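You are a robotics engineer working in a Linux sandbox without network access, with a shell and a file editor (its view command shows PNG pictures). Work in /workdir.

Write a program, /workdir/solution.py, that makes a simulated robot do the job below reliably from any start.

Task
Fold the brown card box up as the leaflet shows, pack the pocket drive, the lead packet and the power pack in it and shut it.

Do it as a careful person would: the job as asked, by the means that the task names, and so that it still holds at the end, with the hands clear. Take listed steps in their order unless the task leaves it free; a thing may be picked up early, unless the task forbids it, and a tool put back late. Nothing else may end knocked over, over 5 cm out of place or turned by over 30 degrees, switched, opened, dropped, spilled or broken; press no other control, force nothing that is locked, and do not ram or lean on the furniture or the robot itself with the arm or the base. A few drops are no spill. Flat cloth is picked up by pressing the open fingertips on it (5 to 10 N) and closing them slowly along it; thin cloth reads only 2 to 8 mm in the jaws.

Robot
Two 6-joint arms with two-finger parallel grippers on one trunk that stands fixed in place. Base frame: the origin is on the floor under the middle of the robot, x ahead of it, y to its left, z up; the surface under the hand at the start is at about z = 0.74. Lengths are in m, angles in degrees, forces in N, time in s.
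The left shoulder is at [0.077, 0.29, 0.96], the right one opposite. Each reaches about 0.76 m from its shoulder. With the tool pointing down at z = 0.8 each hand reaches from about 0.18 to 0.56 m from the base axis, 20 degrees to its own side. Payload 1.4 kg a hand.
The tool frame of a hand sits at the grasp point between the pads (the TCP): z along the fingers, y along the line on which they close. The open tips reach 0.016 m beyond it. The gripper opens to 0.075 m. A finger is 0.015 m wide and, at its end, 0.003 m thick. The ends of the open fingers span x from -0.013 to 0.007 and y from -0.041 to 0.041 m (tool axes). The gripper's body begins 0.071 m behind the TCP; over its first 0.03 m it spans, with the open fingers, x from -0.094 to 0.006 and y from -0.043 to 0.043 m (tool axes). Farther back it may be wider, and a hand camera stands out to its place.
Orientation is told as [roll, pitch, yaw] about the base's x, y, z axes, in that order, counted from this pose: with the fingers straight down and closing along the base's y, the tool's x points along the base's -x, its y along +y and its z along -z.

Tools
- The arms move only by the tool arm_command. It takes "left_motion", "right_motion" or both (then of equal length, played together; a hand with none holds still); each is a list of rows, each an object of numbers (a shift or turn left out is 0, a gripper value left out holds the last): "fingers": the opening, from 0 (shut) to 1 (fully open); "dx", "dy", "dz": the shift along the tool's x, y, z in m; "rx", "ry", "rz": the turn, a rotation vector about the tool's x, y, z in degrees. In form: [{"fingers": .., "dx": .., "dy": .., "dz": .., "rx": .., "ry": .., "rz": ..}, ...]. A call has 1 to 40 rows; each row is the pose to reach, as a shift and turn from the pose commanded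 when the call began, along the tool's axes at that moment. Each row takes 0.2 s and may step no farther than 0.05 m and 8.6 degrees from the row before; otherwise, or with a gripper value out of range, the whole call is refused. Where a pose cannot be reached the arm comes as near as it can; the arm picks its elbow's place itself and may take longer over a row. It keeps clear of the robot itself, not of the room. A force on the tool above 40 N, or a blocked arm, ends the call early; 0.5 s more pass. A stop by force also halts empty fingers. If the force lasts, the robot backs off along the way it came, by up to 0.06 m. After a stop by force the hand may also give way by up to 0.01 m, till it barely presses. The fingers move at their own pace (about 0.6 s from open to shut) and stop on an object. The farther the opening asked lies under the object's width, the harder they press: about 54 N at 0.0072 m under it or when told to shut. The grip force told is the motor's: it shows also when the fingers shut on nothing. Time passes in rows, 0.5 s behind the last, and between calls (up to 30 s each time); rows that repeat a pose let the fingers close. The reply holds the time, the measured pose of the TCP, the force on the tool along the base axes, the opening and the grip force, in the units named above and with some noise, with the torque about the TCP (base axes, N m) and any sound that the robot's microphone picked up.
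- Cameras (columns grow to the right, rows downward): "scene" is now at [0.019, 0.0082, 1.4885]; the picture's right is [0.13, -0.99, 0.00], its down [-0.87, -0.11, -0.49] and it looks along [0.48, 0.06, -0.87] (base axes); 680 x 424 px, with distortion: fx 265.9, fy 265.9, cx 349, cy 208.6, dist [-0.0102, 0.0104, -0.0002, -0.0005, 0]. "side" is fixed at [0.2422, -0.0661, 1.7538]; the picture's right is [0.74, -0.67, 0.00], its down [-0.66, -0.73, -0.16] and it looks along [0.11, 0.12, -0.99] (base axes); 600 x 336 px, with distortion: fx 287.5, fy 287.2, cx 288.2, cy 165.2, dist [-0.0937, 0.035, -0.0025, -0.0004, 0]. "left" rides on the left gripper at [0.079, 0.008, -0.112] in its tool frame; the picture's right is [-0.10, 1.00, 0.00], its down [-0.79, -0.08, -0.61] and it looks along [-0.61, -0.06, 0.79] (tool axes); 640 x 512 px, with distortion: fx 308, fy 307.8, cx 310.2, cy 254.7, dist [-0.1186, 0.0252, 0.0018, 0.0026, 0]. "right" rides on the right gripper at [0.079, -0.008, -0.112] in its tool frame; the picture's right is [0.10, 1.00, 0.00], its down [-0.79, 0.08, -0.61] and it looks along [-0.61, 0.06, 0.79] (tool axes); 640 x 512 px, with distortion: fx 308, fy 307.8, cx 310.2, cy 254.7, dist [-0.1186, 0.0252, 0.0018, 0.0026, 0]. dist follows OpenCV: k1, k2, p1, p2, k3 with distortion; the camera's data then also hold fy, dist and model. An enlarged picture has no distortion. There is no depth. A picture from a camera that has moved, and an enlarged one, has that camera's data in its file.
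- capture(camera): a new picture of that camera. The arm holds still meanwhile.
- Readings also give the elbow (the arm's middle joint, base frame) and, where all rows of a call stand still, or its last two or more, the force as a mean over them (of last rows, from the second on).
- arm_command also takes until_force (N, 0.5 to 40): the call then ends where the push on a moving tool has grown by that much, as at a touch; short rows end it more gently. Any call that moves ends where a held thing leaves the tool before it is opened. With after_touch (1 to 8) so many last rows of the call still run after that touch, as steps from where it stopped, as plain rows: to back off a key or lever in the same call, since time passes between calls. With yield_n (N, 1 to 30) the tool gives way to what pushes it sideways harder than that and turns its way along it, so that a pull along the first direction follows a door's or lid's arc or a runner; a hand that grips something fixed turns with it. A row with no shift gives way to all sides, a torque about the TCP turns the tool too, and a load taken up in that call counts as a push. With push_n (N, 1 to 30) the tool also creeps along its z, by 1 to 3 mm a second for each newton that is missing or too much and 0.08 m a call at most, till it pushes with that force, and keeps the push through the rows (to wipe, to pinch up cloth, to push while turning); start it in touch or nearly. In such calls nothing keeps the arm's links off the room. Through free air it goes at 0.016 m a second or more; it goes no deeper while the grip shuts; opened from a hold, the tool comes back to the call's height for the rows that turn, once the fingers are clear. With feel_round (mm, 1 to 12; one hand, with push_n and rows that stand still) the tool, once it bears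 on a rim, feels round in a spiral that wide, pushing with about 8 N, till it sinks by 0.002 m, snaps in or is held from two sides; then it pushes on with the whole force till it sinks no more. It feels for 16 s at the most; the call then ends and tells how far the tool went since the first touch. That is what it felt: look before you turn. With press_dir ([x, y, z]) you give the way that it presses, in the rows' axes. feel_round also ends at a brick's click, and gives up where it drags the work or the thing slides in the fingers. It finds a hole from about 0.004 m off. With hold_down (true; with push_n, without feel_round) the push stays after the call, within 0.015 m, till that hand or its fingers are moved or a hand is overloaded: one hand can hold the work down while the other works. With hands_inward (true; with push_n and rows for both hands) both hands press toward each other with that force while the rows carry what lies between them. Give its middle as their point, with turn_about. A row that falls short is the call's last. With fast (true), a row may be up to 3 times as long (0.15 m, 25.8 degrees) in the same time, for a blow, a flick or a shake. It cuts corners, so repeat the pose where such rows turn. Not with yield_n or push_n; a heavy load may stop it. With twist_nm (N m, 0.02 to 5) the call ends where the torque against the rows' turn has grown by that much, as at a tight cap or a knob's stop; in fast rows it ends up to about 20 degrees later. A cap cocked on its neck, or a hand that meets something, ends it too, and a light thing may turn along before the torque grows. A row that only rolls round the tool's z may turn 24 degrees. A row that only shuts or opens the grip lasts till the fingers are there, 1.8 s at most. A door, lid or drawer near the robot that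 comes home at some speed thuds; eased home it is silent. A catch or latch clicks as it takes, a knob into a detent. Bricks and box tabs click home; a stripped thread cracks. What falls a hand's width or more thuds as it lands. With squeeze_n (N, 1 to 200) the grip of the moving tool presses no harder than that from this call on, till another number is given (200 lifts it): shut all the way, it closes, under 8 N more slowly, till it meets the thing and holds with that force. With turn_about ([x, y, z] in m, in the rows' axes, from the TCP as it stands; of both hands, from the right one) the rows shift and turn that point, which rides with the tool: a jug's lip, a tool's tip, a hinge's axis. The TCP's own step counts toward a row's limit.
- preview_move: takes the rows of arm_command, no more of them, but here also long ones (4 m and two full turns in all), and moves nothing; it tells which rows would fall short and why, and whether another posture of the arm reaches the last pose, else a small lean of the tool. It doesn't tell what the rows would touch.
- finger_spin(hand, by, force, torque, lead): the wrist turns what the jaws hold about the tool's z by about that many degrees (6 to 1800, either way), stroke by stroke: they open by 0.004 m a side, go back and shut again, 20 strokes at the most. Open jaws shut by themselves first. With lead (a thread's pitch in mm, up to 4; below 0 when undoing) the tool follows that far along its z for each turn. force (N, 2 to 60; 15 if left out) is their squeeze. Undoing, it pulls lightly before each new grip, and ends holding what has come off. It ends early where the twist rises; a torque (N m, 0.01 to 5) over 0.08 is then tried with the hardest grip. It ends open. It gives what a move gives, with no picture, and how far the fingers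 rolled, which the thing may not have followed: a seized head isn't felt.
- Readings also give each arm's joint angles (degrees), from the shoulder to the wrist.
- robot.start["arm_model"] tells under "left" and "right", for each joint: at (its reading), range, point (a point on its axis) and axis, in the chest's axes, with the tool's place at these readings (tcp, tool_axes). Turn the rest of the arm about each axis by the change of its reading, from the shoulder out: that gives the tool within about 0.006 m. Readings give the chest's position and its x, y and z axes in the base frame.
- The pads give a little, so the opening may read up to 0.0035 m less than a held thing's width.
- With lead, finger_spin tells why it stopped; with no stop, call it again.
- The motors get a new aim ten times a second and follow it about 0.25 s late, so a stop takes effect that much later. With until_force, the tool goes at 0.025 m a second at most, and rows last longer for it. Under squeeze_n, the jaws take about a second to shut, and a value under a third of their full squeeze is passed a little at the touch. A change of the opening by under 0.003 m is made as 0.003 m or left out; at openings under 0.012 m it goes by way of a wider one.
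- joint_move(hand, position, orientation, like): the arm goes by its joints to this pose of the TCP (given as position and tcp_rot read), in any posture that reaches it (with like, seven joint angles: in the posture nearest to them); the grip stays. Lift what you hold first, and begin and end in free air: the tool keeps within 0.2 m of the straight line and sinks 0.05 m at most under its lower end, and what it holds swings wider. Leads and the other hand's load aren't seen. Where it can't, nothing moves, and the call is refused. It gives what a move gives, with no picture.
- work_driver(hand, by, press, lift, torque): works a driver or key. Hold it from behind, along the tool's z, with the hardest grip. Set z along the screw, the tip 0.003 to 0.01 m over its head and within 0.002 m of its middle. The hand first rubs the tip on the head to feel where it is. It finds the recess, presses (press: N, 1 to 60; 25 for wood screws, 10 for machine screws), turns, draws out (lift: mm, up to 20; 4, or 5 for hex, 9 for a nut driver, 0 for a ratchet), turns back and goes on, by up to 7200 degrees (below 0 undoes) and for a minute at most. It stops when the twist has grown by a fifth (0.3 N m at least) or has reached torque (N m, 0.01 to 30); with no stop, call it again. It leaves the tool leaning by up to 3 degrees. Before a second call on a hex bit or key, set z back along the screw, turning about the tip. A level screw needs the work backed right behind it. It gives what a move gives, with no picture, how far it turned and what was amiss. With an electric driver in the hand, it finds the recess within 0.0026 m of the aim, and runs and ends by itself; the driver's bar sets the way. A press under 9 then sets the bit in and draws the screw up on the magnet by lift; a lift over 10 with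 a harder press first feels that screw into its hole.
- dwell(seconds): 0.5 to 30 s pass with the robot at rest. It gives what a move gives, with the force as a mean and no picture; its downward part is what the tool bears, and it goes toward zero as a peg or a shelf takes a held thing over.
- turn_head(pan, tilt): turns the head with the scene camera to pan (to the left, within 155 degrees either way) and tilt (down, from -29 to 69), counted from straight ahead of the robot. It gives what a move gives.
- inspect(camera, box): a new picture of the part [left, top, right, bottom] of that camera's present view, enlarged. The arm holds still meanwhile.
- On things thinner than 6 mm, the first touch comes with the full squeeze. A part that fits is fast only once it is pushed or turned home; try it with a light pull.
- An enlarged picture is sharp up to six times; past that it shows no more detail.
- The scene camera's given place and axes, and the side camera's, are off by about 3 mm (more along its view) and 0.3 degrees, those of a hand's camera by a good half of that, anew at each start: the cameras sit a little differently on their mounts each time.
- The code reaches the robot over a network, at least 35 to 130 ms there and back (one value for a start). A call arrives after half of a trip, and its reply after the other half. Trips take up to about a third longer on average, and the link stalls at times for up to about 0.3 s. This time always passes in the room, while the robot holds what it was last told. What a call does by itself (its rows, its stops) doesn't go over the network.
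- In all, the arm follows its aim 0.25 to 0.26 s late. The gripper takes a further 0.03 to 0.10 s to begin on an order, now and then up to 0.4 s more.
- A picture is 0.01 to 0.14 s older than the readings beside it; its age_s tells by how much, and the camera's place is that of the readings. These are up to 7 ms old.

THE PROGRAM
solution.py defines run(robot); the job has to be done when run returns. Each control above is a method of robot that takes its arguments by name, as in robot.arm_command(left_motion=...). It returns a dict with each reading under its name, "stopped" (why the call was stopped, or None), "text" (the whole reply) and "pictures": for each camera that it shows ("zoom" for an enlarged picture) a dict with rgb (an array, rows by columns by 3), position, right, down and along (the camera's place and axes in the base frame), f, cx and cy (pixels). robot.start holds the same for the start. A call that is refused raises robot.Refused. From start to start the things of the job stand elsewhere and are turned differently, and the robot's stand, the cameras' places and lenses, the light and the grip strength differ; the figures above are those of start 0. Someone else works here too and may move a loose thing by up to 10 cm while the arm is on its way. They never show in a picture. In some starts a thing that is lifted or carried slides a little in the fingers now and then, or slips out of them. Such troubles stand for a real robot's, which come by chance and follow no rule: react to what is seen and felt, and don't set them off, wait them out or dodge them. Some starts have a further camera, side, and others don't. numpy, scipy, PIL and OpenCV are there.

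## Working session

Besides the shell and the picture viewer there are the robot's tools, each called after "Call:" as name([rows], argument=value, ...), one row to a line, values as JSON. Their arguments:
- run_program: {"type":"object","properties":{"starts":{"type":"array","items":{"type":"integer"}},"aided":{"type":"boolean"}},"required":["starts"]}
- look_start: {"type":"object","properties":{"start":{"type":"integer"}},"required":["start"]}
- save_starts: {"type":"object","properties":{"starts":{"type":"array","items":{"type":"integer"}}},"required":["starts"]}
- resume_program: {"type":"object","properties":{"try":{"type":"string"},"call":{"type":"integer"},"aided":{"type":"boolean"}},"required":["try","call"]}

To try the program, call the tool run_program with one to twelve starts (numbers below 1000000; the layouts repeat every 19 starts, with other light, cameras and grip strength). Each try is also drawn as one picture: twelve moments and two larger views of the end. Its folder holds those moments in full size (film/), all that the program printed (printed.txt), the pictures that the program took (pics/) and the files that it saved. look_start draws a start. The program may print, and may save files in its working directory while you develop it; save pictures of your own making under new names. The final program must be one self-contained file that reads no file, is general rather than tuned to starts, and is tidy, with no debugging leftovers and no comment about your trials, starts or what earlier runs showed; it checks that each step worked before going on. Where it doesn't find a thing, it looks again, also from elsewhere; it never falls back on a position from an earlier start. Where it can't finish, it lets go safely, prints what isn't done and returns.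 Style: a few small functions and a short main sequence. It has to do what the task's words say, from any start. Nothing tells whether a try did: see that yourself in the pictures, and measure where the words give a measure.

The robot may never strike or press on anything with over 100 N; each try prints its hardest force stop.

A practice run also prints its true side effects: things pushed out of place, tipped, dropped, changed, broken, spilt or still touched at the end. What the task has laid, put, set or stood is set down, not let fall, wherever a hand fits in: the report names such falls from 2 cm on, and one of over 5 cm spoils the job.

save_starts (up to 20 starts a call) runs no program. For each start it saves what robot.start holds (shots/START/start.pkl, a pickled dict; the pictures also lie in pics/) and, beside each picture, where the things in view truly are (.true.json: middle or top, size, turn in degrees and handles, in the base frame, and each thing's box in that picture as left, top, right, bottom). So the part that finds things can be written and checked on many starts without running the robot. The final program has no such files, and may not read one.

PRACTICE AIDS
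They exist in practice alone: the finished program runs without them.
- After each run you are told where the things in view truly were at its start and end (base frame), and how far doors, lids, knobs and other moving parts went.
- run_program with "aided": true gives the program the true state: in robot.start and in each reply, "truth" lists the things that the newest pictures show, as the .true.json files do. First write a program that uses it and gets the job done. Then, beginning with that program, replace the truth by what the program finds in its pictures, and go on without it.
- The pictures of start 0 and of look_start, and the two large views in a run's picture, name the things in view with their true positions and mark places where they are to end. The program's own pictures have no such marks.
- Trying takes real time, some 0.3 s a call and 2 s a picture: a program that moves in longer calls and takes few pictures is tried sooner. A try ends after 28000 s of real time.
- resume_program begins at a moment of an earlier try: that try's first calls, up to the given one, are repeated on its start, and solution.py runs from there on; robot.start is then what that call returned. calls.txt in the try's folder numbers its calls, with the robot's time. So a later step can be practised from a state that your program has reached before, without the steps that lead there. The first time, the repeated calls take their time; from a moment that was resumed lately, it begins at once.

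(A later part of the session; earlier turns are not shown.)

```bash
cd /workdir && sed -n 381,724p dev/src/50_skills.py
```

```text
def tip_floor(rig, hand, panel, spots, held, angle, force, touch=()):
    """Bend a flat wall's crease: one hand presses that wall down, the other swings the floor up."""
    wall = held[0]
    states = tipping(rig.box, wall, angle)
    rig.effort = 4000 * (0.005 - room_to_swing(states))
    if rig.effort > 100:
        raise Setback('the card has no room to swing')
    swing = SIGN[hand] * angle * wall.endswith('side') + np.sign(PANELS[panel][1][1]) * angle * (wall == 'back wall')
    path, hold = plan_pinch(rig, hand, panel, spots, states, held, -swing, SKEWS, touch)
    line_up(rig, hand, path[0], 0.025, hold)
    take_hold(rig, hand, path, 18)
    forces = directions(path[1:-1]) * force * np.linspace(0.4, 1, len(states))[:, None]
    follow(rig, hand, path[2:-1], forces[1:], PINCH)
    rig.wait(3)
    half = len(states) // 2 + 1
    rig.add(hand, path[-2:half - 1:-1], 0.012)
    lift_off(rig, OTHER[hand], hold)
    rig.align()
    rig.add(hand, path[half:0:-1], 0.012)
    let_go(rig, hand, path[1])
    park(rig, hand, OTHER[hand])


# Stages of the roll: the three front creases' angles, the push backward and upward, and how far from
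# its crease the inner wall is pushed (mm; 0 is at its edge, less is the opening while the near finger pushes).
ROLL = np.array([(6, 33, 2, 0, 0, 0), (20, 42, 6, 2, 1, 0), (42, 54, 8, 3, 0.5, 0), (58, 62, 9, 3.5, -1.5, 0),
                 (74, 68, 10, 3, -3, 0), (88, 72, 10, 2, -5, 29), (90, 78, 16, 1, -6, 30), (90, 80, 32, 0, -6, 31),
                 (90, 82, 48, 0, -4, 34), (90, 84, 60, 0, -2, 42)])


def roll_stages(box):
    """The stages of the roll; a wall that is curled already is first stood up by the near finger."""
    wall, top, inner = (box[crease] for crease in FRONT)
    if top + inner < 75:
        return ROLL
    standing_up = [(angle, top, inner, 3 + angle / 20, 0, -70) for angle in np.linspace(wall, 90, 3)]
    return np.r_[standing_up, [(90, top, inner, 7, 0, -44), (90, top + 10, inner, 4, -4, 30)],
                 ROLL[ROLL[:, 1:3].sum(1) > min(top + inner + 15, 140)]]


def plan_roll(rig, hand, stages):
    """The path on which the far finger rolls the inner wall over while the near one backs the front wall."""
    states = [{**rig.box, **dict(zip(FRONT, angles))} for angles in stages[:, :3]]
    sides, tilts, leans = np.array(list(itertools.product((1, -1), (25, 15), range(-10, 21, 5)))).T
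    steps, openings, y = [], [], 0.028 * SIGN[hand]
    for state, angle, lever in zip(states, stages[:, :3].sum(1), stages[:, 5] / 1000):
        frames, share = panel_frames(state), 1.4 if lever < 0 else np.interp(angle, (90, 170, 190, 234), (0.5, 1, 1, 0))
        rotations = rig.place[:3, :3] @ turn(X, -SIGN[hand] * leans) @ turn(Y, -tilts * share) @ turn(Z, -90 * sides) @ DOWN
        ahead = rotations[:, :, 1] * sides[:, None]
        if lever < 0:
            tips = pose(rotations, carry(frames['front wall'], (-0.109, y, 0)) - lever * ahead, TIP)
            openings.append(np.full(len(tips), -lever))
        else:
            tips = (pose(rotations, carry(frames['inner wall'], (-0.1238 - lever, y, -0.001)), TIP) if lever
                    else under_edge('inner wall', frames['inner wall'], rotations, (-0.1645, y), -X, 0.015)[0])
            wall = carry(frames['front wall'], (-0.1165, 0, 0))
            behind = (carry(tips, TIP) - wall) @ rig.place[:3, 0] + np.interp(angle, (160, 180), (0.008, 0))
            openings.append(np.maximum(behind / (ahead @ rig.place[:3, 0]) * (angle > 135), 0.013))
        steps.append(shifted(tips, -ahead * openings[-1][:, None] / 2))
    outside = shifted(steps[0], -0.014 * rig.place[:3, 0])
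    home = set_on(pose(rotations, carry(rig.place, (-0.07, y, 0)), TIP), TABLE + 0.006)
    paths = np.stack([raised(outside, 0.04), outside, *steps[1:], home, raised(home)], 1)
    best, _ = choose_with_hold(rig, hand, paths, 2 * np.abs(leans - 10) + (25 - tilts) * (3 if stages[0, 5] else 1), 0.03, states[:1] + states + states[-1:] * 2,
                               (*FRONT, 'floor', 'left front ear', 'right front ear'), None, load=5)
    openings = np.array(openings)[:, best]
    return paths[best], openings, finger_point(openings, sides[best])


def plan_seat(rig, hand, x, spots, others=None):
    """A pose in which the shut fingertips lie lengthwise on the box's top, at this x and toward the hand's side."""
    spots, yaws, leans, tilts = np.array(list(itertools.product(spots, range(0, 360, 90), range(0, 51, 10), range(-20, 21, 10)))).T
    rotations = rig.place[:3, :3] @ turn(X, -SIGN[hand] * leans) @ turn(Y, tilts) @ turn(Z, yaws) @ DOWN
    tools = set_on(pose(rotations, carry(rig.place, x * X + np.outer(spots, SIGN[hand] * Y)), TIP), TABLE + 0.0455)
    taste = 0.8 * leans + np.abs(tilts) + 100 * spots + 10 * (yaws % 180 > 0)
    best, _ = choose_with_hold(rig, hand, np.stack([raised(tools, 0.03), tools, tools], 1), taste, 0, [{**rig.box, **TRAY}] * 3,
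                               (*FRONT, f'{hand} front ear', f'{hand} side', 'lid', 'flap'), None, others, 30)
    return tools[best]


def plan_upright(rig, hand, which, box, others):
    """The path on which a hand pinches a side's back ear and presses that side upright by it."""
    side, ear = f'{which} side', f'{which} back ear'
    states = bending({**box, ear: 90}, side, 93, 12)
    return plan_pinch(rig, hand, ear, [ear_spot(ear)], states, None, SIGN[which] * (box[side] - 93), SKEWS,
                      others=others, load=18)[0]


def press_upright(rig, hand, path, force=18):
    travel(rig, hand, path[0], 0.025)
    take_hold(rig, hand, path, 25)
    rig.add(hand, path[2:-1], 0.008, force=np.outer(np.linspace(3, 7, len(path) - 3), -Z), point=PINCH)
    rig.add(hand, shifted(path[-2], -force * FLEX * Z), 0.005, force=-force * Z, point=PINCH)
    rig.play()


def bear_down(rig, hand, tool, *forces):
    for force in forces:
        rig.add(hand, tool, 0.004, force=-force * Z)
    rig.stay(hand, 2)


def seat_tabs(rig, hand, grip, seat):
    """Press on the rolled wall while the hand round it drags it down with an ever lighter squeeze, until it clicks."""
    presser, clicks = OTHER[hand], rig.clicks
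    travel(rig, presser, raised(seat, 0.03), 0)
    rig.add(presser, raised(seat, 0.005), 0.012)
    for force in 26, 30, 33:
        rig.stay(hand, 6, 0)
        rig.align()
        bear_down(rig, presser, seat, 0, 8, 15, force)
        bear_down(rig, hand, grip, 0, 8, 16)
        rig.play()
        for squeeze in 25, 15, 10, 6:
            rig.stay(hand, 4, 0)
            rig.play(squeeze_n=squeeze)
            TRACE('push', squeeze)
        rig.stay(hand, 3, 0.016)
        rig.add(hand, grip, 0.006)
        rig.play(squeeze_n=50)
        TRACE('rolled', rig.reading[f'{hand}_width'] * 1e3, rig.clicks)
        bear_down(rig, presser, seat, 15)
        if rig.clicks > clicks:
            break
    return rig.clicks > clicks


def roll_over(rig, hand):
    """Roll the front wall over the ears while the other hand keeps its side upright, and seat its tabs."""
    holder, stages = OTHER[hand], roll_stages(rig.box)
    path, openings, points = plan_roll(rig, hand, stages)
    hold = plan_upright(rig, holder, holder, rig.box, swept(rig, hand, path, 0.03))
    seat = plan_seat(rig, holder, -0.067, (0.04, 0.055, 0.07, 0.085), swept(rig, hand, path[-2:], 0.02))
    press_upright(rig, holder, hold)
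    TRACE('push', 'held')
    travel(rig, hand, path[0], openings[0])
    rig.add(hand, path[1], 0.012)
    follow(rig, hand, path[2:-2], stages[1:, 3:5] @ rig.place[:3, (0, 2)].T, points[1:], openings[1:], 1)
    rig.add(hand, path[-2], 0.005, 0.012)
    for rise in 0, 0.001, 0.003, 0.005, 0.005:
        rig.add(hand, raised(path[-2], rise))
        rig.stay(hand, 7, 0)
        rig.play(squeeze_n=50)
        TRACE('rolled', rig.reading[f'{hand}_width'] * 1e3, rig.clicks)
        if rig.reading[f'{hand}_width'] < 0.012:
            break
    else:
        raise Setback('something is caught in the front wall')
    rig.set_box({**rig.box, **TRAY})
    let_go(rig, holder, hold[-2])
    felt = rig.place[:3, 0] * (carry(inv(rig.place) @ rig.tool(hand), TIP)[0] + 0.0705) * 0.7
    seat = shifted(seat, felt)
    seated = seat_tabs(rig, hand, raised(path[-2], 0.003), seat)
    rig.stay(hand, 3, 0.025 if seated else 0.06)
    rig.add(hand, path[-1], 0.015)
    lift_off(rig, holder, seat)
    park(rig, hand, holder)


def press_home(rig, hand, x, force):
    """Press straight down on the box's top."""
    top = plan_seat(rig, hand, x, (0, 0.02, 0.04))
    travel(rig, hand, raised(top, 0.03), 0)
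    rig.add(hand, raised(top, 0.005), 0.008)
    bear_down(rig, hand, top, *np.linspace(0, force, 5), force)
    rig.play()
    TRACE('push', 'top')
    bear_down(rig, hand, top, force / 2, 0)
    rig.add(hand, [raised(top, 0.01), raised(top)], 0.02)
    park(rig, hand)


# Stages of shutting: the angles of back wall, lid and flap, the push backward and upward, the hand's lean
# backward, how far from the lid's edge the far finger pushes and the opening (mm).
SHUT = np.array([(0, 0, 0, 0, 0, 25, 18, 70), (65, 7, 0, -1.2, 0.6, 20, 22, 70), (80, 9, 0, -1.5, 0, 15, 28, 70),
                 (90, 12, 0, -2, -0.5, 12, 34, 70), (90, 28, 0, -2, -1, 10, 38, 74), (90, 44, 0, -1.7, -1.7, 8, 40, 74),
                 (90, 58, 0, -1.5, -2, 0, 42, 74), (90, 70, 0, -1.3, -2.2, -14, 42, 74), (90, 70, 90, 2, -2, -15, 42, 52),
                 (90, 70, 110, 1.5, -2, -16, 42, 41), (90, 75, 108, 1, -2.5, -18, 42, 42), (90, 79, 104, 1, -3, -17, 42, 43),
                 (90, 80, 95, 0, -5, -2, 42, 48), (90, 81, 95, 0, -5, 0, 42, 74), (90, 89, 90, 0, -7, 0, 40, 74)])


def plan_shut(rig, hand):
    """The path on which the far finger swings the lid down and the near one tucks the flap in."""
    states = through(rig.box, ('back wall', 'lid', 'flap'), *SHUT[1:, :3])
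    sides, across, leans = np.array(list(itertools.product((1, -1), (0, 0.02, 0.04), range(-10, 41, 10)))).T
    steps = []
    for state, (*_, tilt, depth, opening) in zip(states, SHUT):
        rotations = rig.place[:3, :3] @ turn(Y, tilt) @ turn(X, -SIGN[hand] * leans) @ turn(Z, -90 * sides) @ DOWN
        slant = np.radians(max(90 - tilt - state['back wall'] - state['lid'], 0))
        tips = np.array([0.2537, 0, 0]) - depth / 1000 * np.array([np.cos(slant), 0, np.sin(slant)]) + np.outer(across, SIGN[hand] * Y)
        steps.append(pose(rotations, carry(panel_frames(state)['lid'], tips), finger_point(opening / 1000, sides)))
    outside = shifted(steps[0], 0.015 * rig.place[:3, 0])
    paths = np.stack([raised(outside), outside, *steps[1:], raised(steps[-1])], 1)
    best, hold = choose_with_hold(rig, hand, paths, 0.4 * np.abs(leans) + 500 * across, 0.074, states[:1] + states + states[-1:],
                                  ('lid', 'flap', *FRONT, 'left front ear', 'right front ear'),
                                  ('wall top', [(-0.119, -SIGN[hand] * y) for y in (0.086, 0.075, 0.05)]))
    return paths[best], hold, finger_point(SHUT[:, 7] / 1000, sides[best])


def shut(rig, hand):
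    path, hold, points = plan_shut(rig, hand)
    line_up(rig, hand, path[0], 0.07, hold, 25)
    rig.add(hand, path[1], 0.015)
    rig.play(squeeze_n=40)
    TRACE('push', 'held')
    follow(rig, hand, path[2:-1], SHUT[1:, 3:5] @ rig.place[:3, (0, 2)].T, points[1:], SHUT[1:, 7] / 1000, 1)
    rig.add(hand, path[-2], 0.005)
    rig.add(hand, path[-1], 0.012)
    lift_off(rig, OTHER[hand], hold)
    park(rig, hand, OTHER[hand])


# ---------------------------------------------------------------- handling the things

def plan_carry(rig, name, goals, into_box):
    """The hand, the grip's width and the tool poses to take a thing up and set it down at one of the goals."""
    (frame, half), lift = rig.things[name], 0.056 if into_box else 0.015
    paths, taste, widths = [], [], []
    beside_wall = carry(rig.place, np.clip(carry(inv(rig.place), frame[:3, 3]), (-0.12, -0.17, 0), (0, 0.17, 0)))
    for yaw, pitch, height in itertools.product(range(0, 360, 90), range(-50, 51, 5), (0.006, 0.012)):
        width = 2 * half[0 if yaw % 180 else 1]
        if width < MAX_OPENING - 0.012 and height < half[2]:
            grasp = set_on(frame @ pose(turn(Z, yaw) @ turn(Y, pitch) @ DOWN, point=(0, 0, 0.008)), TABLE + height)
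            for (rank, goal), half_turn in itertools.product(enumerate(goals), (0, 180)):
                drop = goal @ pose(turn(Z, half_turn), Z * half[2]) @ inv(frame) @ grasp
                entry = shifted(drop, (beside_wall - goal[:3, 3]) * into_box)
                paths.append([raised(grasp), grasp, *raised(np.array([grasp, entry, drop]), lift), drop, raised(drop)])
                swing = np.degrees(np.linalg.norm(mismatch(drop, grasp)[3:]))
                taste.append(0.8 * abs(pitch) + 0.1 * swing + 3 * rank + 1000 * (width - 2 * half[1]) + 25 * (height > 0.01))
                widths.append(width)
    paths, plans = np.array(paths), []
    for hand, width in itertools.product(HANDS, set(widths)):
        choices = ranked(rig, hand, paths, np.where(np.array(widths) == width, taste, np.inf), width + 0.005,
                         touch=(name, 'left side', 'right side'))
        plans += [(cost, hand, width, paths[best]) for best, cost in itertools.islice(choices, 1)]
    if not plans:
        raise Setback(f'no hand has a clear way to the {name}')
    cost, *plan = min(plans, key=lambda plan: plan[0])
    rig.effort = max(rig.effort, cost)
    TRACE('plan', rig, plan[0], name, cost, plan[2][3:], None)
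    return plan


def drag(rig, name, shift):
    """Slide a thing over the table with the shut fingertips pressed on its top."""
    (frame, half), (grid, up) = rig.things[name], orientations()
    hand = 'left' if frame[1, 3] > np.mean(rig.mat[2:]) else 'right'
    tools = set_on(pose(grid, frame[:3, 3] + 0.01 * unit(shift), TIP), TABLE + 2 * half[2] - 0.003)
    paths = np.stack([raised(tools, 0.04), tools, shifted(tools, shift), shifted(tools, shift + 0.04 * Z)], 1)
    path = paths[choose_with_hold(rig, hand, paths, degrees_between(up, Z), 0, [rig.box] * 4, (name,), None, load=5)[0]]
    travel(rig, hand, path[0], 0)
    press(rig, hand, path[1], 5)
    rig.add(hand, path[[1, 2, 2]], 0.005, force=[2 * unit(shift) - 5 * Z] * 2 + [0 * Z])
    rig.add(hand, path[3], 0.015)
    note_thing(rig, name, shifted(frame, shift))
    park(rig, hand)


def look_down(rig, hand, name, expected, sureness):
    """See a thing from close above; return the motion that takes it from where it was expected, if it is there."""
    frame, score = spot_thing(rig, take_view(rig, hand, square(expected, 0.09, 0.03)), name, expected, 0.02, 16)
    TRACE('thing', rig, name, hand, score, frame, expected)
    if score > sureness * THINGS[name][1] and np.linalg.norm(frame[:3, 3] - expected[:3, 3]) < 0.015:
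        return frame @ inv(expected)
    return None


def lower(rig, hand, tool):
    """Go down to a pose in stages, and no farther than to anything in the way."""
    for height in 0.028, 0.018, 0.008, 0:
        if rig.tool(hand)[2, 3] > tool[2, 3] + height + 0.004 or not height:
            rig.add(hand, raised(tool, height), 0.012)
            rig.play()
            if height and rig.tool(hand)[2, 3] > tool[2, 3] + height + 0.004:
                raise Setback(f'something is under the {hand} hand')


def holds(rig, hand, width):
    return abs(rig.reading[f'{hand}_width'] - width) < 0.006


def take_up(rig, hand, name, width, path):
    """Grip a thing at the start of a path, which is corrected by what the hand sees on the way."""
    travel(rig, hand, path[0], min(width + 0.025, MAX_OPENING))
    for height in ABOVE, 0.03:
        rig.add(hand, raised(path[1], height), 0.015)
        rig.play()
        change = look_down(rig, hand, name, footing(rig, name), 0.5)
        if change is None:
            raise Setback(f'the {name} has moved')
        path[:3] = change @ path[:3]
        note_thing(rig, name, change @ footing(rig, name))
    lower(rig, hand, path[1])
    rig.stay(hand, 5, 0)
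    rig.play(squeeze_n=12)
    TRACE('grip', name, width * 1e3, rig.reading[f'{hand}_width'] * 1e3)


def carry_over(rig, hand, name, width, path, into_box):
    """Carry a gripped thing down to its goal, allowing for its slide in the fingers and the box's on the mat."""
    in_hand, place = inv(path[1]) @ footing(rig, name), rig.place
    for tools in path[2], path[3:5]:
        if holds(rig, hand, width):
            rig.add(hand, tools, 0.02)
            rig.play()
    if not holds(rig, hand, width):
        raise Setback(f'the {name} is not in the fingers')
    goal, tool = path[5] @ in_hand, path[5]
    if into_box:
        slide = look_down(rig, hand, name, path[4] @ in_hand, 1)
        in_hand = in_hand if slide is None else inv(path[4]) @ slide @ path[4] @ in_hand
        observe(rig)
        if np.linalg.norm(mismatch(rig.place, place) * (1, 1, 1, 0, 0, 0.1)) > 0.025:
            raise Setback('the box has moved')
        goal = rig.place @ inv(place) @ goal
        tool = goal @ inv(in_hand)
        rig.add(hand, raised(tool, path[4][2, 3] - tool[2, 3]), 0.012)
    lower(rig, hand, tool)
    note_thing(rig, name, goal)
    return tool


def set_down(rig, hand, tool, width):
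    rig.add(hand, tool, 0.012)
    rig.stay(hand, 1)
    rig.stay(hand, 4, width + 0.006)
    rig.add(hand, raised(tool), 0.02)
    park(rig, hand)


def move_thing(rig, name, goals, into_box=False):
    """Take a thing up and set it down at a goal; if it can't get there, put it back."""
    hand, width, path = plan_carry(rig, name, goals, into_box)
    take_up(rig, hand, name, width, path)
    try:
        tool = carry_over(rig, hand, name, width, path, into_box)
    except Setback:
        if holds(rig, hand, width):
            now = rig.tool(hand)
            rig.add(hand, [raised(now, path[2][2, 3] - now[2, 3]), path[3], path[2]], 0.015)
            set_down(rig, hand, path[1], width)
        raise
    set_down(rig, hand, tool, width)
```

```bash
cd /workdir && cat dev/src/60_main.py
```

```text
# ---------------------------------------------------------------- the single folds

HANDLE = 'left back ear'


def ear_edges(ear):
    x, s = np.sign(PANELS[ear][3][0])
    tip = np.abs(PANELS[ear][3][:, 0]).max()
    return [((x * tip, s * 0.111), (x, 0)), ((x * tip, s * 0.117), (x, 0)), ((x * (tip - 0.008), s * 0.132), (x * 0.46, s * 0.89))]


def pry_ear(rig, ear, angle):
    pry(rig, 'left', ear, (0.111, 0.1328), (0.46, 0.89), angle)


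def fold_ear(rig, ear, angle):
    hand = ear.split()[0]
    side = f'{hand} side'
    states = bending(rig.box, ear, angle, 20)
    states[2:] = [{**state, side: min(state[side], 80)} for state in states[2:]]
    fold(rig, hand, ear, ear_edges(ear), states, (0.8, 2) if rig.box[side] < 15 else (0.6, 1.5))


def crease_side(rig, side, angle):
    tip_floor(rig, 'left', HANDLE, [ear_spot(HANDLE)], (side, [(x, -0.113) for x in (0, -0.025, 0.025)]), angle, 1.8)


def fold_side(rig, side, angle):
    edges = [((x, -0.1394), (0, -1)) for x in (0, -0.03, 0.03)]
    fold(rig, 'right', side, edges, bending(rig.box, side, angle, 20), (2.2, 5.5))


def crease_front(rig, wall, angle):
    tip_floor(rig, 'left', HANDLE, [ear_spot(HANDLE)], (wall, [(-0.087, -y) for y in (0, 0.025, 0.05)]), angle, 2.5)


def crease_top(rig, _, angle):
    states = [rig.box] + [{**rig.box, **dict(zip(FRONT, (0, top, 12)))} for top in np.linspace(25, angle, 4)]
    fold(rig, 'right', 'inner wall', [((-0.1675, -y), (-1, 0)) for y in (0.06, 0.045)], states, (2.5, 5),
         held=('front wall', [(-0.087, y) for y in (0, 0.025, 0.04)]), touch=FRONT, sprung=True)


def roll_front(rig, *_):
    roll_over(rig, 'right')


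def crease_back(rig, wall, angle):
    tip_floor(rig, 'right', 'right side', [(x, -0.127) for x in (-0.035, -0.015)],
              (wall, [(0.093, y) for y in (0, 0.02, -0.02, 0.04)]), angle, 4, ('right front ear',))


def fold_on_lid(rig, panel, angle):
    s = np.sign(PANELS[panel][1][1])
    edges = ([((0.2894, y), (1, 0)) for y in (0, 0.05, -0.05)] if panel == 'flap'
             else [((x, 0.1266 * s), (0, s)) for x in (0.19, 0.22)])
    states = [rig.box] + bending({**rig.box, 'back wall': 0, 'lid': 0, panel: max(rig.box[panel], 55)}, panel, angle, 20)
    spots = [(0.17, 0), (0.15, 0.04), (0.15, -0.04)] if panel == 'flap' else [(0.185, 0), (0.185, -0.04 * s), (0.15, 0), (0.22, 0)]
    rig.effort = 160 * (room_to_swing(tipping(rig.box, 'back wall', 20)) < 0.003)
    fold(rig, 'right' if s < 0 else 'left', panel, edges, states, (6, 7), held=('lid', spots), sprung=True)


def raise_back(rig, wall, angle):
    states = through(rig.box, (wall, 'lid'), *[(a, a / 9) for a in np.linspace(30, angle, 5)])
    fold(rig, 'left', 'lid', [((0.2537, y), (1, 0)) for y in (0, 0.04, -0.04)], states, (0.8, 2), 2, touch=('flap',))


def shut_lid(rig, *_):
    shut(rig, 'left')


# ---------------------------------------------------------------- room on the mat

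def work_place(rig, wish):
    """The pose for the box nearest to a wish (x, y, yaw) that keeps it on the mat and off the leaflet."""
    near, far, right, left = rig.mat
    x, y, yaw = wish
    corners = card_corners({**rig.box, 'floor': flat_pose(0, 0, yaw)})
    x = min(max(x, near + (0.06 if latched(rig.box) else 0.12)), far - corners[..., 0].max() - 0.013)
    return flat_pose(x, y + (0.4 if latched(rig.box) else 0.9) * (right + left) / 2, yaw)


def gap(block, blocks):
    """The least distance on the table between a thing's outline and some blocks."""
    frame, half = block
    points = carry(frame, list(itertools.product(*(np.linspace(-h, h, 5) for h in half[:2]), [0])))
    return min(block_distance(points, other).min() for other in blocks)


def spots_aside(rig, name):
    """Free spots at the mat's edge for a thing that is in the way: near on the left, far on the right."""
    near, far, right, left = rig.mat
    (frame, half), work = rig.things[name], work_place(rig, FOR_FRONT)[0, 3]
    others = [block for other, block in rig.things.items() if other != name]
    on_left = frame[1, 3] > (right + left) / 2
    behind = any((other[1, 3] > (right + left) / 2) == on_left and other[0, 3] < frame[0, 3] for other, _ in others)
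    x = (max(work - 0.09, near + 0.04, 0.28) if on_left else min(work + 0.065, far - 0.195)) + 0.12 * behind
    shifts = 0, 0.01, -0.01, 0.02, -0.02, -0.04, (frame[0, 3] - x) / 2
    spots = [flat_pose(x + shift, left - 0.003 if on_left else right + 0.003, 0) for shift in shifts]
    corners = carry(inv(spots[0]), block_corners([(frame, half)])[0])
    if (np.abs(corners[:, :2]) < half[:2] + (0.043, 0.02)).all() and not any(gap((frame, half), [other]) < 0.012 for other in others):
        return []
    return [spot for spot in spots if gap((spot, half), others + list(panel_blocks(rig.box).values())) > 0.012]


def dragged_nearer(rig, name, action, *arguments):
    """Drag a thing toward the hands' best reach if an action is hard to do where it lies; say whether that was done."""
    middle = rig.things[name][0][:3, 3]
    shift = np.clip(middle, (0.3, rig.mat[2], 0), (0.5, rig.mat[3], 1)) - middle
    length = np.linalg.norm(shift)
    return (length > 0.01 and Rehearsal(rig, rig.place).effort_of(action, name, *arguments) > 70
            and attempt(rig, drag, name, shift * min(1, 0.06 / length)))


def make_room(rig):
    """Set the things at the mat's edges, out of the card's way."""
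    for name in sorted(THINGS, key=lambda name: -rig.things[name][0][0, 3]) * 5:
        spots = spots_aside(rig, name)
        if spots and (dragged_nearer(rig, name, move_thing, spots) or not attempt(rig, move_thing, name, spots)):
            find_things(rig, *THINGS)
    observe(rig)


def fits(rig, place):
    """Whether the box can slide to this place and stay on the mat, clear of the things and the leaflet."""
    near, far, right, left = rig.mat
    loose = [block for name, block in rig.things.items() if name not in rig.packed]
    for way, margin in [(place, 0.025)] + [(way, 0.005) for way in way_to(rig.place, place)[1:-1]]:
        blocks = panel_blocks({**rig.box, 'floor': way}).values()
        corners = block_corners(blocks).reshape(-1, 3)
        if (corners[:, 0].max() > far - margin / 3 or corners[:, 1].min() < right - 0.02 or corners[:, 1].max() > left + 0.02
                or any(gap((shifted(frame, -Z * half[2]), half), blocks) < margin for frame, half in loose)):
            return False
    return place[0, 3] > near + (0.055 if latched(rig.box) else 0.1)


def places_near(rig, wish):
    """Yield free places for the box and their distance from the wish in strides: its own if near, then the nearest."""
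    stride, ideal = np.array([0.025, 0.03, 13]), work_place(rig, wish)
    ideal, now = (np.r_[place[:2, 3], yaw_of(place)] for place in (ideal, rig.place))
    if np.linalg.norm((now - ideal) / stride) < 2.1 and card_corners(rig.box)[..., 0].max() < rig.mat[1] + 0.002:
        yield rig.place, np.linalg.norm((now - ideal) / stride)
    for steps in sorted(itertools.product(range(-3, 4), range(-4, 5), range(-4, 5)), key=np.linalg.norm):
        place = flat_pose(*(ideal + stride * steps))
        if fits(rig, place):
            yield place, np.linalg.norm(steps)


def handles(box):
    """The hands, panels and spots by which the box can be slid."""
    if latched(box):
        return [(hand, f'{side} side', [(x, 0.127 * SIGN[side]) for x in (0.03, 0, -0.03)]) for hand in HANDS for side in HANDS]
    return [(hand, HANDLE, [ear_spot(HANDLE)]) for hand in HANDS]


def bring_box(rig, wish, action, *arguments):
    """Slide the box to a place near the wish at which the hands can do an action."""
    least, slide = np.inf, None
    for rank, (place, distance) in enumerate(itertools.islice(places_near(rig, wish), 70)):
        if least < 50 + 4 * rank:
            break
        effort = Rehearsal(rig, place).effort_of(action, *arguments) + 4 * distance
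        if place is rig.place:
            least = effort - 15
        elif effort < least:
            drag, handle = min((Rehearsal(rig, rig.place).effort_of(slide_box, *handle, place), handle) for handle in handles(rig.box))
            if effort + 0.2 * drag < least:
                least, slide = effort + 0.2 * drag, (*handle, place)
    if slide:
        TRACE('bring', rank, slide[3][:2, 3] * 1e3, yaw_of(slide[3]))
        slide_box(rig, *slide)
        observe(rig)


# ---------------------------------------------------------------- the job

# Where the box's floor best lies for each part of the job: x, y and yaw.
FOR_SIDES, FOR_FRONT = (0.385, 0, 4), (0.385, -0.02, 53)
FOR_WINGS, FOR_FLAP, FOR_LID = (0.28, -0.06, 20), (0.3, -0.09, 53), (0.385, -0.03, 48)

# Each step's crease, the angle that it has to keep, the box's place, the action and how far that bends it.
TRAY_STEPS = [(HANDLE, 9, None, pry_ear, 65), (HANDLE, 75, None, fold_ear, 160),
              ('right side', 12, FOR_SIDES, crease_side, 52), ('right side', 75, FOR_SIDES, fold_side, 148),
              ('right back ear', 72, FOR_SIDES, fold_ear, 145), ('right front ear', 66, FOR_SIDES, fold_ear, 128),
              ('left side', 40, FOR_SIDES, raise_side, 92), ('left front ear', 84, FOR_SIDES, fold_ear, 155),
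              ('front wall', 10, FOR_FRONT, crease_front, 48), ('wall top', 20, FOR_FRONT, crease_top, 70),
              ('inner wall', 85, FOR_FRONT, roll_front, 90)]
LID_STEPS = [('back wall', 10, FOR_WINGS, crease_back, 52),
             ('left wing', 85, FOR_WINGS, fold_on_lid, 153), ('right wing', 84, FOR_WINGS, fold_on_lid, 157),
             ('flap', 55, FOR_FLAP, fold_on_lid, 124), ('back wall', 28, FOR_LID, raise_back, 90)]
SHUT_STEPS = [('lid', 80, FOR_LID, shut_lid, 90)]

# Where each thing lies in the box.
SLOTS = {'lead packet': (0.008, 0.056), 'pocket drive': (0.008, -0.05), 'power pack': (0.005, 0.006)}


def attempt(rig, action, *arguments):
    """Do an action; if it goes wrong, take the hands clear and say so."""
    try:
        action(rig, *arguments)
        return True
    except (Setback, rig.robot.Refused) as trouble:
        print('Setback:', trouble)
        back_off(rig)
        return False


def outcomes_of(crease):
    """The ways in which the box may have changed after a step at this crease."""
    if crease == 'inner wall':
        return [{}, TRAY, *({'left side': 52, 'right side': 83, 'right front ear': 77, **dict(zip(FRONT, angles))}
                            for angles in itertools.product((25, 37, 49), (36, 48), (10, 25, 40, 55)))]
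    if crease == 'lid':
        return [{}, {'back wall': 89, 'lid': 91, 'flap': 88},
                *({'back wall': wall, 'lid': lid} for wall in (40, 50, 60, 88) for lid in range(0, 81, 8))]
    return [{crease: angle} for angle in range(0, 103, 3)]


def take_step(rig, wish, action, *arguments):
    if wish:
        bring_box(rig, wish, action, *arguments)
    action(rig, *arguments)


def work_through(rig, steps):
    """Take each step until its crease keeps its angle, and go back to any that comes undone."""
    tries, passed = [0] * len(steps), 0
    while True:
        open_steps = [k for k, (crease, least, *_) in enumerate(steps) if rig.box[crease] < least * (0.6 if k < passed else 1)]
        if not open_steps:
            return
        k = open_steps[0]
        crease, _, wish, action, angle = steps[k]
        if tries[k] == 4:
            raise Setback(f'the {crease} does not stay folded')
        TRACE('step', rig, crease, action.__name__, tries[k])
        attempt(rig, take_step, wish, action, crease, angle + 5 * tries[k])
        observe(rig, outcomes_of(crease))
        tries[k], passed = tries[k] + 1, max(passed, k)


def fold_home(rig, steps, x, force):
    """Work through the steps, press the last fold home at this x on the box's top and see that it holds."""
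    crease = steps[-1][0]
    for _ in range(2):
        work_through(rig, steps)
        attempt(rig, press_home, 'right', x, force)
        observe(rig, outcomes_of(crease))
        if rig.box[crease] > 85:
            return
    raise Setback(f'the {crease} does not stay down')


def lay_in(rig, name):
    move_thing(rig, name, [rig.place @ flat_pose(*SLOTS[name], 0, CARD)], into_box=True)


def inside(rig, name):
    corners = carry(inv(rig.place), block_corners([rig.things[name]])[0])
    return corners[:, 0].min() > -0.054 and (np.abs(corners[:, :2]) < (0.072, 0.089)).all()


def pack(rig, name):
    """Lay a thing in the box and see that it is there."""
    for _ in range(6):
        find_things(rig, name)
        if inside(rig, name):
            return rig.packed.add(name)
        TRACE('step', rig, name, 'pack', _)
        if not dragged_nearer(rig, name, lay_in):
            attempt(rig, take_step, FOR_LID, lay_in, name)
        observe(rig)
    raise Setback(f'the {name} is not in the box')


def learn_hands(rig):
    """Calibrate both hands on the blank, which has to stay where it is meanwhile."""
    place = rig.place
    for hand in HANDS:
        calibrate(rig, hand)
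    observe(rig)
    if np.linalg.norm(mismatch(rig.place, place) * (1, 1, 1, 0, 0, 0.2)) > 0.004:
        raise Setback('the box has moved')


def prepare(rig):
    for hand in HANDS:
        rig.jump(hand, rig.arms[hand].joints_for(rest_pose(hand)))
    for _ in range(3):
        find_table(rig)
        find_things(rig, *THINGS)
        if attempt(rig, learn_hands):
            return
    raise Setback('the hands cannot be calibrated')


def do_job(rig):
    prepare(rig)
    make_room(rig)
    fold_home(rig, TRAY_STEPS, -0.067, 38)
    work_through(rig, LID_STEPS)
    for name in SLOTS:
        pack(rig, name)
    fold_home(rig, SHUT_STEPS, -0.045, 6)
    for panel in 'left wing', 'right wing', 'flap':
        if rig.box[panel] < 78:
            raise Setback(f'the {panel} is outside the box')


def not_done(rig):
    """What is left of the job, in words."""
    box = rig.box or flat_box(np.eye(4))
    unfolded = dict.fromkeys(crease for crease, least, *_ in TRAY_STEPS + LID_STEPS if box[crease] < least)
    return ([f'fold the {crease}' for crease in unfolded] + [f'pack the {name}' for name in SLOTS if name not in rig.packed]
            + ['shut the lid'])


def run(robot):
    rig = Rig(robot)
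    if attempt(rig, do_job):
        print('The box is folded, packed and shut.')
    else:
        print('Not done:', ', '.join(not_done(rig)))
```

```bash
cd /workdir && grep -n -A32 "STEP back wall crease_back" runs/079_start67/log.txt | cut -c1-330 | head -80
```

```text
69:213 STEP back wall crease_back 0 t=530
70-bring 1 [284.2 -78.3] 20.0
71-  plan l ls 0 up 0,0 cam -99,15 tip 22,111,21 | False
72-218 SEEN 0.91 fw=90 iw=92 lbe=90 lfe=90 ls=90 rbe=86 rfe=90 rs=90 wt=87 at [289.5 -79. ] 21.2
73-  plan r rs 37 up -14,0 cam -99,0 tip -9,-97,34 | up 28,26 cam -90,-28 tip 93,0,4
74-stop stopped in row 7 (right hand): the held thing left the tool; the commanded pose is now the measured one [] [] [[-1.6, 0.6, 2.4], [-1.3, 0.2, 0.4]]
75-stop stopped in row 23 (right hand): the force on the tool passed its limit at 55 N (the readings are from after the stop); the commanded pose is now the measured one [] [] [[0.4, -0.6, -1.1], [2.1, 0.7, 4.3]]
76-Setback: a hand was stopped: stopped in row 23 (right hand): the force on the tool passed its limit at 55 N (the readings are from after the stop); the commanded pose is now the measured one
77-231 SEEN 0.89 fw=90 iw=92 lbe=89 lfe=90 ls=90 rbe=84 rfe=90 rs=90 wt=87 at [289.9 -79.2] 21.2
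78:231 STEP back wall crease_back 1 t=583
79-  plan r rs 39 up -14,0 cam -99,0 tip -8,-97,35 | up 43,19 cam -84,-27 tip 93,0,5
80-241 SEEN 0.92 bw=19 fw=90 iw=92 lbe=90 lfe=90 ls=90 rbe=85 rfe=90 rs=90 wt=87 at [294.3 -77.9] 21.3
81-241 STEP left wing fold_on_lid 0 t=616
82-  plan l lw 81 up -1,81 cam -100,1 tip 190,107,4 | up -16,6 cam -47,87 tip 185,0,3
83-254 SEEN 0.91 bw=16 flap=5 fw=90 iw=92 lbe=90 lfe=90 ls=90 lw=85 rbe=85 rfe=90 rs=90 rw=3 wt=87 at [294.3 -78.9] 21.6
84-254 STEP right wing fold_on_lid 0 t=656
85-  plan r rw 86 up -28,-71 cam -95,14 tip 190,-111,4 | up 6,16 cam 95,31 tip 185,0,3
86-268 SEEN 0.92 bw=16 flap=3 fw=90 iw=92 lbe=90 lfe=90 ls=90 lw=84 rbe=85 rfe=90 rs=90 rw=91 wt=87 at [290.9 -77.1] 21.0
87-268 STEP flap fold_on_lid 0 t=696
88-bring 1 [ 300.  -108.3] 53.0
89-  plan r rs 0 up 0,0 cam -98,-19 tip 46,-100,21 | False
90-273 SEEN 0.86 bw=16 fw=90 iw=92 lbe=91 lfe=90 ls=90 lw=85 rbe=83 rfe=90 rs=90 rw=90 wt=87 at [ 299.8 -107. ] 52.4
91-  plan l flap 53 up 51,39 cam -61,79 tip 270,0,3 | up 0,0 cam 38,92 tip 170,0,2
92-285 SEEN 0.88 bw=15 flap=62 fw=90 iw=92 lbe=90 lfe=90 ls=90 lw=85 rbe=85 rfe=90 rs=90 rw=89 wt=87 at [ 298. -113.] 52.6
93-285 STEP back wall raise_back 0 t=746
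94-bring 1 [385.  -48.3] 48.0
95-  plan r ls 1 up 0,0 cam -100,2 tip 57,89,21 | False
96-290 SEEN 0.89 bw=15 flap=59 fw=90 iw=92 lbe=89 lfe=90 ls=90 lw=85 rbe=85 rfe=90 rs=90 rw=90 wt=87 at [384.3 -47.6] 47.8
97-  plan l lid 18 up 37,34 cam -89,-13 tip 248,40,37 | up -66,25 cam -73,3 tip 0,0,5
98-299 SEEN 0.84 bw=39 flap=62 fw=90 iw=92 lbe=91 lfe=90 ls=90 lw=86 rbe=86 rfe=90 rs=90 rw=88 wt=87 at [385.6 -46.8] 47.8
99-  thing lead packet True 0.29 [ 573.  -289.8] 180
100-300 STEP lead packet pack 0 t=806
101-  plan r lp 17 up -26,0 cam -97,0 tip 9,56,9 | False
102-  look lp 0.51 [-2.  1.] 0
103-  look lp 0.48 [1. 1.] 0
104-grip lead packet 42.0 41.3
105-  look lp 0.06 [0. 0.] -0
106-314 SEEN 0.78 bw=38 flap=63 fw=90 iw=92 lbe=92 lfe=90 ls=90 lw=86 rbe=88 rfe=90 rs=90 rw=87 wt=87 at [386.3 -46.6] 47.5
107-322 SEEN 0.84 bw=39 flap=62 fw=90 iw=92 lbe=91 lfe=90 ls=90 lw=86 rbe=87 rfe=90 rs=90 rw=88 wt=87 at [385.7 -46.9] 47.7
108-  thing lead packet True 0.47 [353.4  -2.9] -128
109-  thing pocket drive True 0.22 [ 450.  -289.8] 178
110-324 STEP pocket drive pack 0 t=842
```

```bash
cd /workdir && grep -n -B12 -A6 "other arm" runs/079_start61/log.txt | cut -c1-330 | head -90; cat dev/stub_whole.py; ls dev
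```

```text
8-  plan r lp 15 up -23,-11 cam -87,-43 tip 291,-165,6 | False
9-  look lp 0.46 [ 0. -0.] -2
10-  look lp 0.44 [-0.9 -0.5] 0
11-grip lead packet 42.0 40.9
12-  plan r pd 4 up 0,0 cam -90,-44 tip 181,-219,6 | False
13-  look pd 0.24 [-1.4  0.2] 0
14-  look pd 0.24 [-1.4  0.2] 0
15-grip pocket drive 54.0 53.8
16-71 SEEN 0.98  at [384.1 -20.5] -26.4
17-71 STEP left back ear pry_ear 0 t=108
18-  plan l lbe 8 up -38,22 cam -89,19 tip 112,117,5 | up 0,0 cam -83,55 tip 0,0,2
19-pry 7.5 7.9
20:stop left row 3 (row 3: the arm would meet the other arm; short by 0.006 m and 0.0 degrees) [array([515.3,  37.6, 783.6])] [array([-71.8,  56.5, -40.5])] [[5.5, 2.3, -0.5], [-2.0, -1.7, 14.7]]
21:stop left row 1 (row 1: the arm would meet the other arm; short by 0.009 m and 2.0 degrees) [array([515.3,  37.6, 783.6])] [array([-71.8,  56.5, -40.5])] [[6.1, 1.6, 0.2], [-2.4, -1.5, 14.9]]
22:stop left row 2 (row 2: the arm would meet the other arm; short by 0.006 m and 1.0 degrees) [array([515.3,  37.6, 783.6])] [array([-71.8,  56.5, -40.5])] [[5.5, 2.1, -0.4], [-3.5, -1.7, 15.0]]
23:stop left row 2 (row 2: the arm would meet the other arm; short by 0.004 m and 1.0 degrees) [array([515.3,  37.6, 783.6])] [array([-71.8,  56.5, -40.5])] [[5.6, 2.1, 0.1], [-2.7, -0.8, 15.3]]
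24:Setback: a hand was stopped: row 2 (row 2: the arm would meet the other arm; short by 0.004 m and 1.0 degrees)
25:stop left row 6 (row 6: the arm would meet the other arm; short by 0.015 m and 0.0 degrees) [array([496.4,  29.3, 784.2])] [array([-74.7,  55.4, -36.6])] [[0.6, 0.0, 0.0], [-2.3, -1.7, 14.7]]
26:stop left row 2 (row 2: the arm would meet the other arm; short by 0.007 m and 1.0 degrees) [array([500. ,  33.9, 788.7])] [array([-74.3,  55.5, -37.4])] [[-1.7, 1.3, 0.1], [-2.8, -0.9, 15.0]]
27:stop left row 2 (row 2: the arm would meet the other arm; short by 0.005 m and 1.0 degrees) [array([502.9,  33.6, 791.2])] [array([-74. ,  55.6, -37.9])] [[-2.2, 1.0, 0.0], [-2.6, -1.1, 15.3]]
28:stop left row 4 (row 4: the arm would meet the other arm; short by 0.005 m and 1.0 degrees) [array([503.9,  36. , 788.9])] [array([-73.7,  55.8, -38. ])] [[2.1, -1.7, -1.2], [-3.1, -2.0, 15.2]]
29-87 SEEN 0.98 lbe=18 at [385.2 -20.1] -26.7
30-87 STEP left back ear fold_ear 0 t=141
31-  plan l lbe 43 up -37,37 cam -13,-93 tip 116,134,4 | up 8,-16 cam -83,54 tip 0,0,3
32-96 SEEN 0.93 lbe=92 at [385.3 -19.7] -26.7
33-96 STEP right side crease_side 0 t=168
34-bring 1 [384.3 -47.3] 4.0
import os; os.environ['OMP_NUM_THREADS']='1'
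import sys,contextlib; sys.path.insert(0,'/workdir/dev')
from aid import *
def run(robot):
    with open('log.txt','w',buffering=1) as f, contextlib.redirect_stdout(f):
        rig=begin(robot,keep=True)
        ok=attempt(rig,do_job); save(rig)
    print('RESULT',ok,'' if ok else not_done(rig)[:1],'clicks',rig.clicks,[l[9:70].strip() for l in open('log.txt') if l.startswith('Setback')])
__pycache__
aid.py
arm.py
base.py
build.sh
cal0.pkl
clean.py
ctl.py
ctl2.py
ed.py
hand_pics.pkl
kin.py
maps.py
mats.pkl
mock.py
mode
model.py
prytest.py
replay_obs.py
safe_078.py
sheet.py
showviews.py
skills.py
sol.py
src
src_045
stub_whole.py
whole.py
```

```bash
cd /workdir && ls runs/079_start67 | head -30; sed -n 216,232p runs/079_start67/calls.txt | cut -c1-300; cat dev/aid.py | head -120
```

```text
calls.txt
film
film.png
log.txt
pics
printed.txt
solution.py
state_100.pkl
state_110.pkl
state_119.pkl
state_128.pkl
state_137.pkl
state_147.pkl
state_156.pkl
state_161.pkl
state_170.pkl
state_181.pkl
state_208.pkl
state_213.pkl
state_218.pkl
state_231.pkl
state_241.pkl
state_254.pkl
state_268.pkl
state_273.pkl
state_285.pkl
state_290.pkl
state_299.pkl
state_300.pkl
state_314.pkl
216 546.5 s inspect
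217 546.7 s inspect
218 546.8 s inspect
219 557.5 s arm_command
220 559.7 s arm_command
221 561.1 s arm_command
222 563.4 s arm_command
223 564.4 s arm_command
224 568.0 s dwell
225 573.7 s arm_command
226 581.5 s arm_command
227 582.4 s joint_move
228 583.2 s joint_move
229 583.3 s inspect
230 583.4 s inspect
231 583.6 s inspect
232 596.2 s arm_command
"""practice only: truth and printing"""
import pickle, sys, time
import sol
from sol import *
np.set_printoptions(precision=1,suppress=True,linewidth=200)
ITEMS={'pocket drive':(0.098,0.054,0.017),'lead packet':(0.1,0.042,0.022),'power pack':(0.06,0.042,0.026)}
SH=lambda n:''.join(w[0] for w in n.split()) if ' ' in n else n
def truth(r):
    B=None;ang={};things={};z=None
    for t in r.get('truth') or []:
        n=t['name'].replace('brown card box ','').replace('lid wing','wing').replace('lid flap','flap')
        if n=='brown card box': B=flat_pose(*t['centre'][:2],t['yaw']+90); z=(t['centre'][2],t['tilt'])
        elif 'now' in t: ang[n]=t['now']
        elif n in ITEMS: things[n]=(pose(turn(Z,t['yaw']),t['centre']),np.array(ITEMS[n])/2)
    return B,ang,things,z
def fmt(x):
    if isinstance(x,(float,np.floating)): return f'{x:.2f}' if abs(x)<2 else f'{x:.1f}'
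    return str(x)
VERBOSE=False; ROUTE=0.8
def describe(rig,tool):
    L=inv(rig.place)@tool; f=lambda v:','.join(str(int(round(x))) for x in v)
    return f'up {f(-L[:2,2]*100)} cam {f(L[:2,0]*100)} tip {f(carry(L,TIP)*1e3)}'
def trace(*a):
    if a[0]=='observe':
        rig=a[1]; B,ang,_,z=truth(rig.reading); t=f'{rig.n} SEEN {a[2]:.2f} '+angles_text(rig.box)+f' at {rig.place[:2,3]*1e3} {yaw_of(rig.place):.1f}'
        bad={k:v for k,v in ang.items() if abs(v-rig.box[k])>3}
        if bad: t+=' TRUE '+' '.join(f'{SH(k)}={v:.0f}' for k,v in bad.items())
        print(t); save(rig)
    elif a[0]=='plan' and isinstance(a[1],Rehearsal): pass
    elif a[0]=='step': print(f'{getattr(a[1],"n",0)} STEP',*a[2:],f't={a[1].reading.get("t",0):.0f}'); hasattr(a[1],'n') and save(a[1])
    elif a[0]=='thing':
        _,_,th,_=truth(a[1].reading); t=f'  thing {a[2]} {a[3]} {a[4]:.2f} {a[5][:2,3]*1e3} {yaw_of(a[5]):.0f}'
        if len(a)>6: t=f'  look {SH(a[2])} {a[4]:.2f} {(inv(a[6])@a[5])[:2,3]*1e3} {yaw_of(inv(a[6])@a[5]):.0f}'
        print(t)
    elif a[0]=='plan': print(f'  plan {a[2][0]} {SH(a[3])} {a[4]:.0f}',describe(a[1],a[5][2]),'|',a[6] is not None and describe(a[1],a[6]))
    elif a[0]=='route':
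        if a[2]>ROUTE: print('  ROUTE',a[1],f'{a[2]:.2f}')
    elif a[0]=='push':
        if VERBOSE: print('   push',*map(fmt,a[1:]))
    else: print(*map(fmt,a))
def angles_text(ang): return ' '.join(f'{SH(k)}={v:.0f}' for k,v in sorted(ang.items()) if k!='floor' and abs(v)>2.5)
def say(rig,tag,r=None):
    B,ang,_,z=truth(r or rig.reading); t=f'{rig.n} {tag}: TRUE '+angles_text(ang)
    if B is not None and rig.box:
        D=inv(rig.place)@B; t+=f' box {D[:2,3]*1e3} {yaw_of(D):.0f}'+(f' {z}' if z[1] or z[0]>0.7425 else '')
    print(t)
def save(rig):
    pickle.dump({k:v for k,v in rig.__dict__.items() if k not in('robot','reading') and not callable(v)},open(f'state_{rig.n}.pkl','wb'))
def begin(robot,state=None,keep=False):
    if state:
        rig=Rig.__new__(Rig); rig.packed=set(); rig.adrift=set(); rig.effort=0; rig.__dict__.update(pickle.load(open(state,'rb'))); rig.robot=robot; rig.reading=robot.start if 'left_position' in robot.start else robot.dwell(seconds=0.5); rig.n+='left_position' not in robot.start
    else:
        rig=Rig(robot); rig.n=0
    def note(r):
        Rig.note(rig,r); rig.n+=1
        for l in r['text'].split('\n'):
            if any(w in l for w in('sound','click','thud','heard')): print('   ',rig.n,l[:200])
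        return r
    rig.note=note; sol.TRACE=trace
    if True:
        plain=sol.take_view
        def kept(rig,camera,points):
            v=plain(rig,camera,points); rig.n+=1
            if not keep: return v
            balls=np.concatenate([rig.arms[h].balls(rig.tool(h),rig.reading[h+'_width'])[1] for h in HANDS])
            lens=dict(v.lens); lens['rgb']=cv2.imencode('.png',lens['rgb'])[1]
            pickle.dump(dict(name=camera,lens=lens,camera=v.camera,balls=balls,box=rig.box and dict(rig.box),things=dict(rig.things),truth=rig.reading.get('truth')),open(f'view_{rig.n:04d}.pkl','wb'))
            return v
        sol.take_view=kept
    return rig
def load_view(path):
    d=pickle.load(open(path,'rb')); d['lens']['rgb']=cv2.imdecode(d['lens']['rgb'],1)
    return View(d['lens'],d['camera'],d['balls']),d
def overlay(view,box,blocks=(),scale=1):
    im=view.lens['rgb'][:,:,::-1].copy(); im[np.isnan(view.colour[...,0]),0]=160
    im=cv2.resize(im,None,fx=scale,fy=scale,interpolation=cv2.INTER_CUBIC)
    shown,_,px,nn=visible_edges(view,panel_frames(box),blocks)
    good=np.nan_to_num(edge_strength(view,px,nn,2)).max(1)>0.35
    for p,g in zip(px[shown],good[shown]): cv2.circle(im,tuple(((p+.5)*scale).astype(int).tolist()),1,(0,255,255) if g else (0,0,255),-1)
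    for c in block_corners(blocks): cv2.polylines(im,[cv2.convexHull((view.pixels(c)*scale).astype(np.int32))],True,(255,0,255),1)
    return im
def shot(rig,tag,cams=('scene',),centre=(-0.06,0,0.03),half=0.12):
    """zoomed pictures of the box, saved as shot_N_tag_cam.png"""
    P=square(rig.place@pose(place=centre),half,0.02)
    for cam in cams:
        if cam=='side' and 'side' not in rig.lenses: continue
        frame=rig.head if cam=='scene' else given_camera(rig.lenses['side']) if cam=='side' else rig.arms[cam].camera(rig.joints(cam))
        lens=rig.lenses[cam]; px=project(lens,frame,P); size=np.array(lens['rgb'].shape[1::-1])
        h=size*min((np.ptp(px,axis=0)/size).max()*0.5,0.5); m=np.clip((px.min(0)+px.max(0))/2,h,size-h)
        r=rig.robot.inspect(camera=cam,box=np.r_[m-h,m+h].astype(int).tolist()); rig.n+=1
        cv2.imwrite(f'shot_{rig.n:03d}_{tag}_{cam}.png',r['pictures']['zoom']['rgb'][:,:,::-1])
    say(rig,tag,r)
def filming(rig,cams=('scene',),**k):
    """a picture after each push"""
    def tr(*a):
        trace(*a)
        if a[0] in('push','rolled'): shot(rig,f'{a[0]}',cams,**k)
    sol.TRACE=tr

def peaks(rig,**k):
    """a picture at the end of each dwell"""
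    plain=rig.wait
    def wait(s): plain(s); shot(rig,'peak',('scene',),**k)
    rig.wait=wait
mid=lambda x,y,yaw: flat_pose(x,y,yaw)@pose(place=(-0.107,0,0))
def wall(rig,tag,hand='right'):
    r=rig.robot.inspect(camera='scene',box=[280,120,520,270]); rig.n+=1
    cv2.imwrite(f'shot_{rig.n:03d}_{tag}.png',r['pictures']['zoom']['rgb'][:,:,::-1])
    B,a,_,z=truth(r); L=inv(rig.place)@rig.tool(hand); D=inv(rig.place)@B if B is not None else np.eye(4)
    print(rig.n,tag,' '.join(f'{SH(k)}={a.get(k,np.nan):.1f}' for k in FRONT),f"w={rig.reading[hand+'_width']*1e3:.1f} g={rig.reading[hand+'_gripper_force']}",'tip',carry(L,TIP)*1e3,'up',-L[:2,2]*57.3,'box',D[:2,3]*1e3,z and z[1],'clicks',rig.clicks)
import os,contextlib
def here(): return int(os.getcwd().split('start')[-1].split('/')[0].split('_')[0])
def logged(f):
    def run(robot):
        with open('log.txt','w',buffering=1) as out, contextlib.redirect_stdout(out): f(robot)
    return run
```

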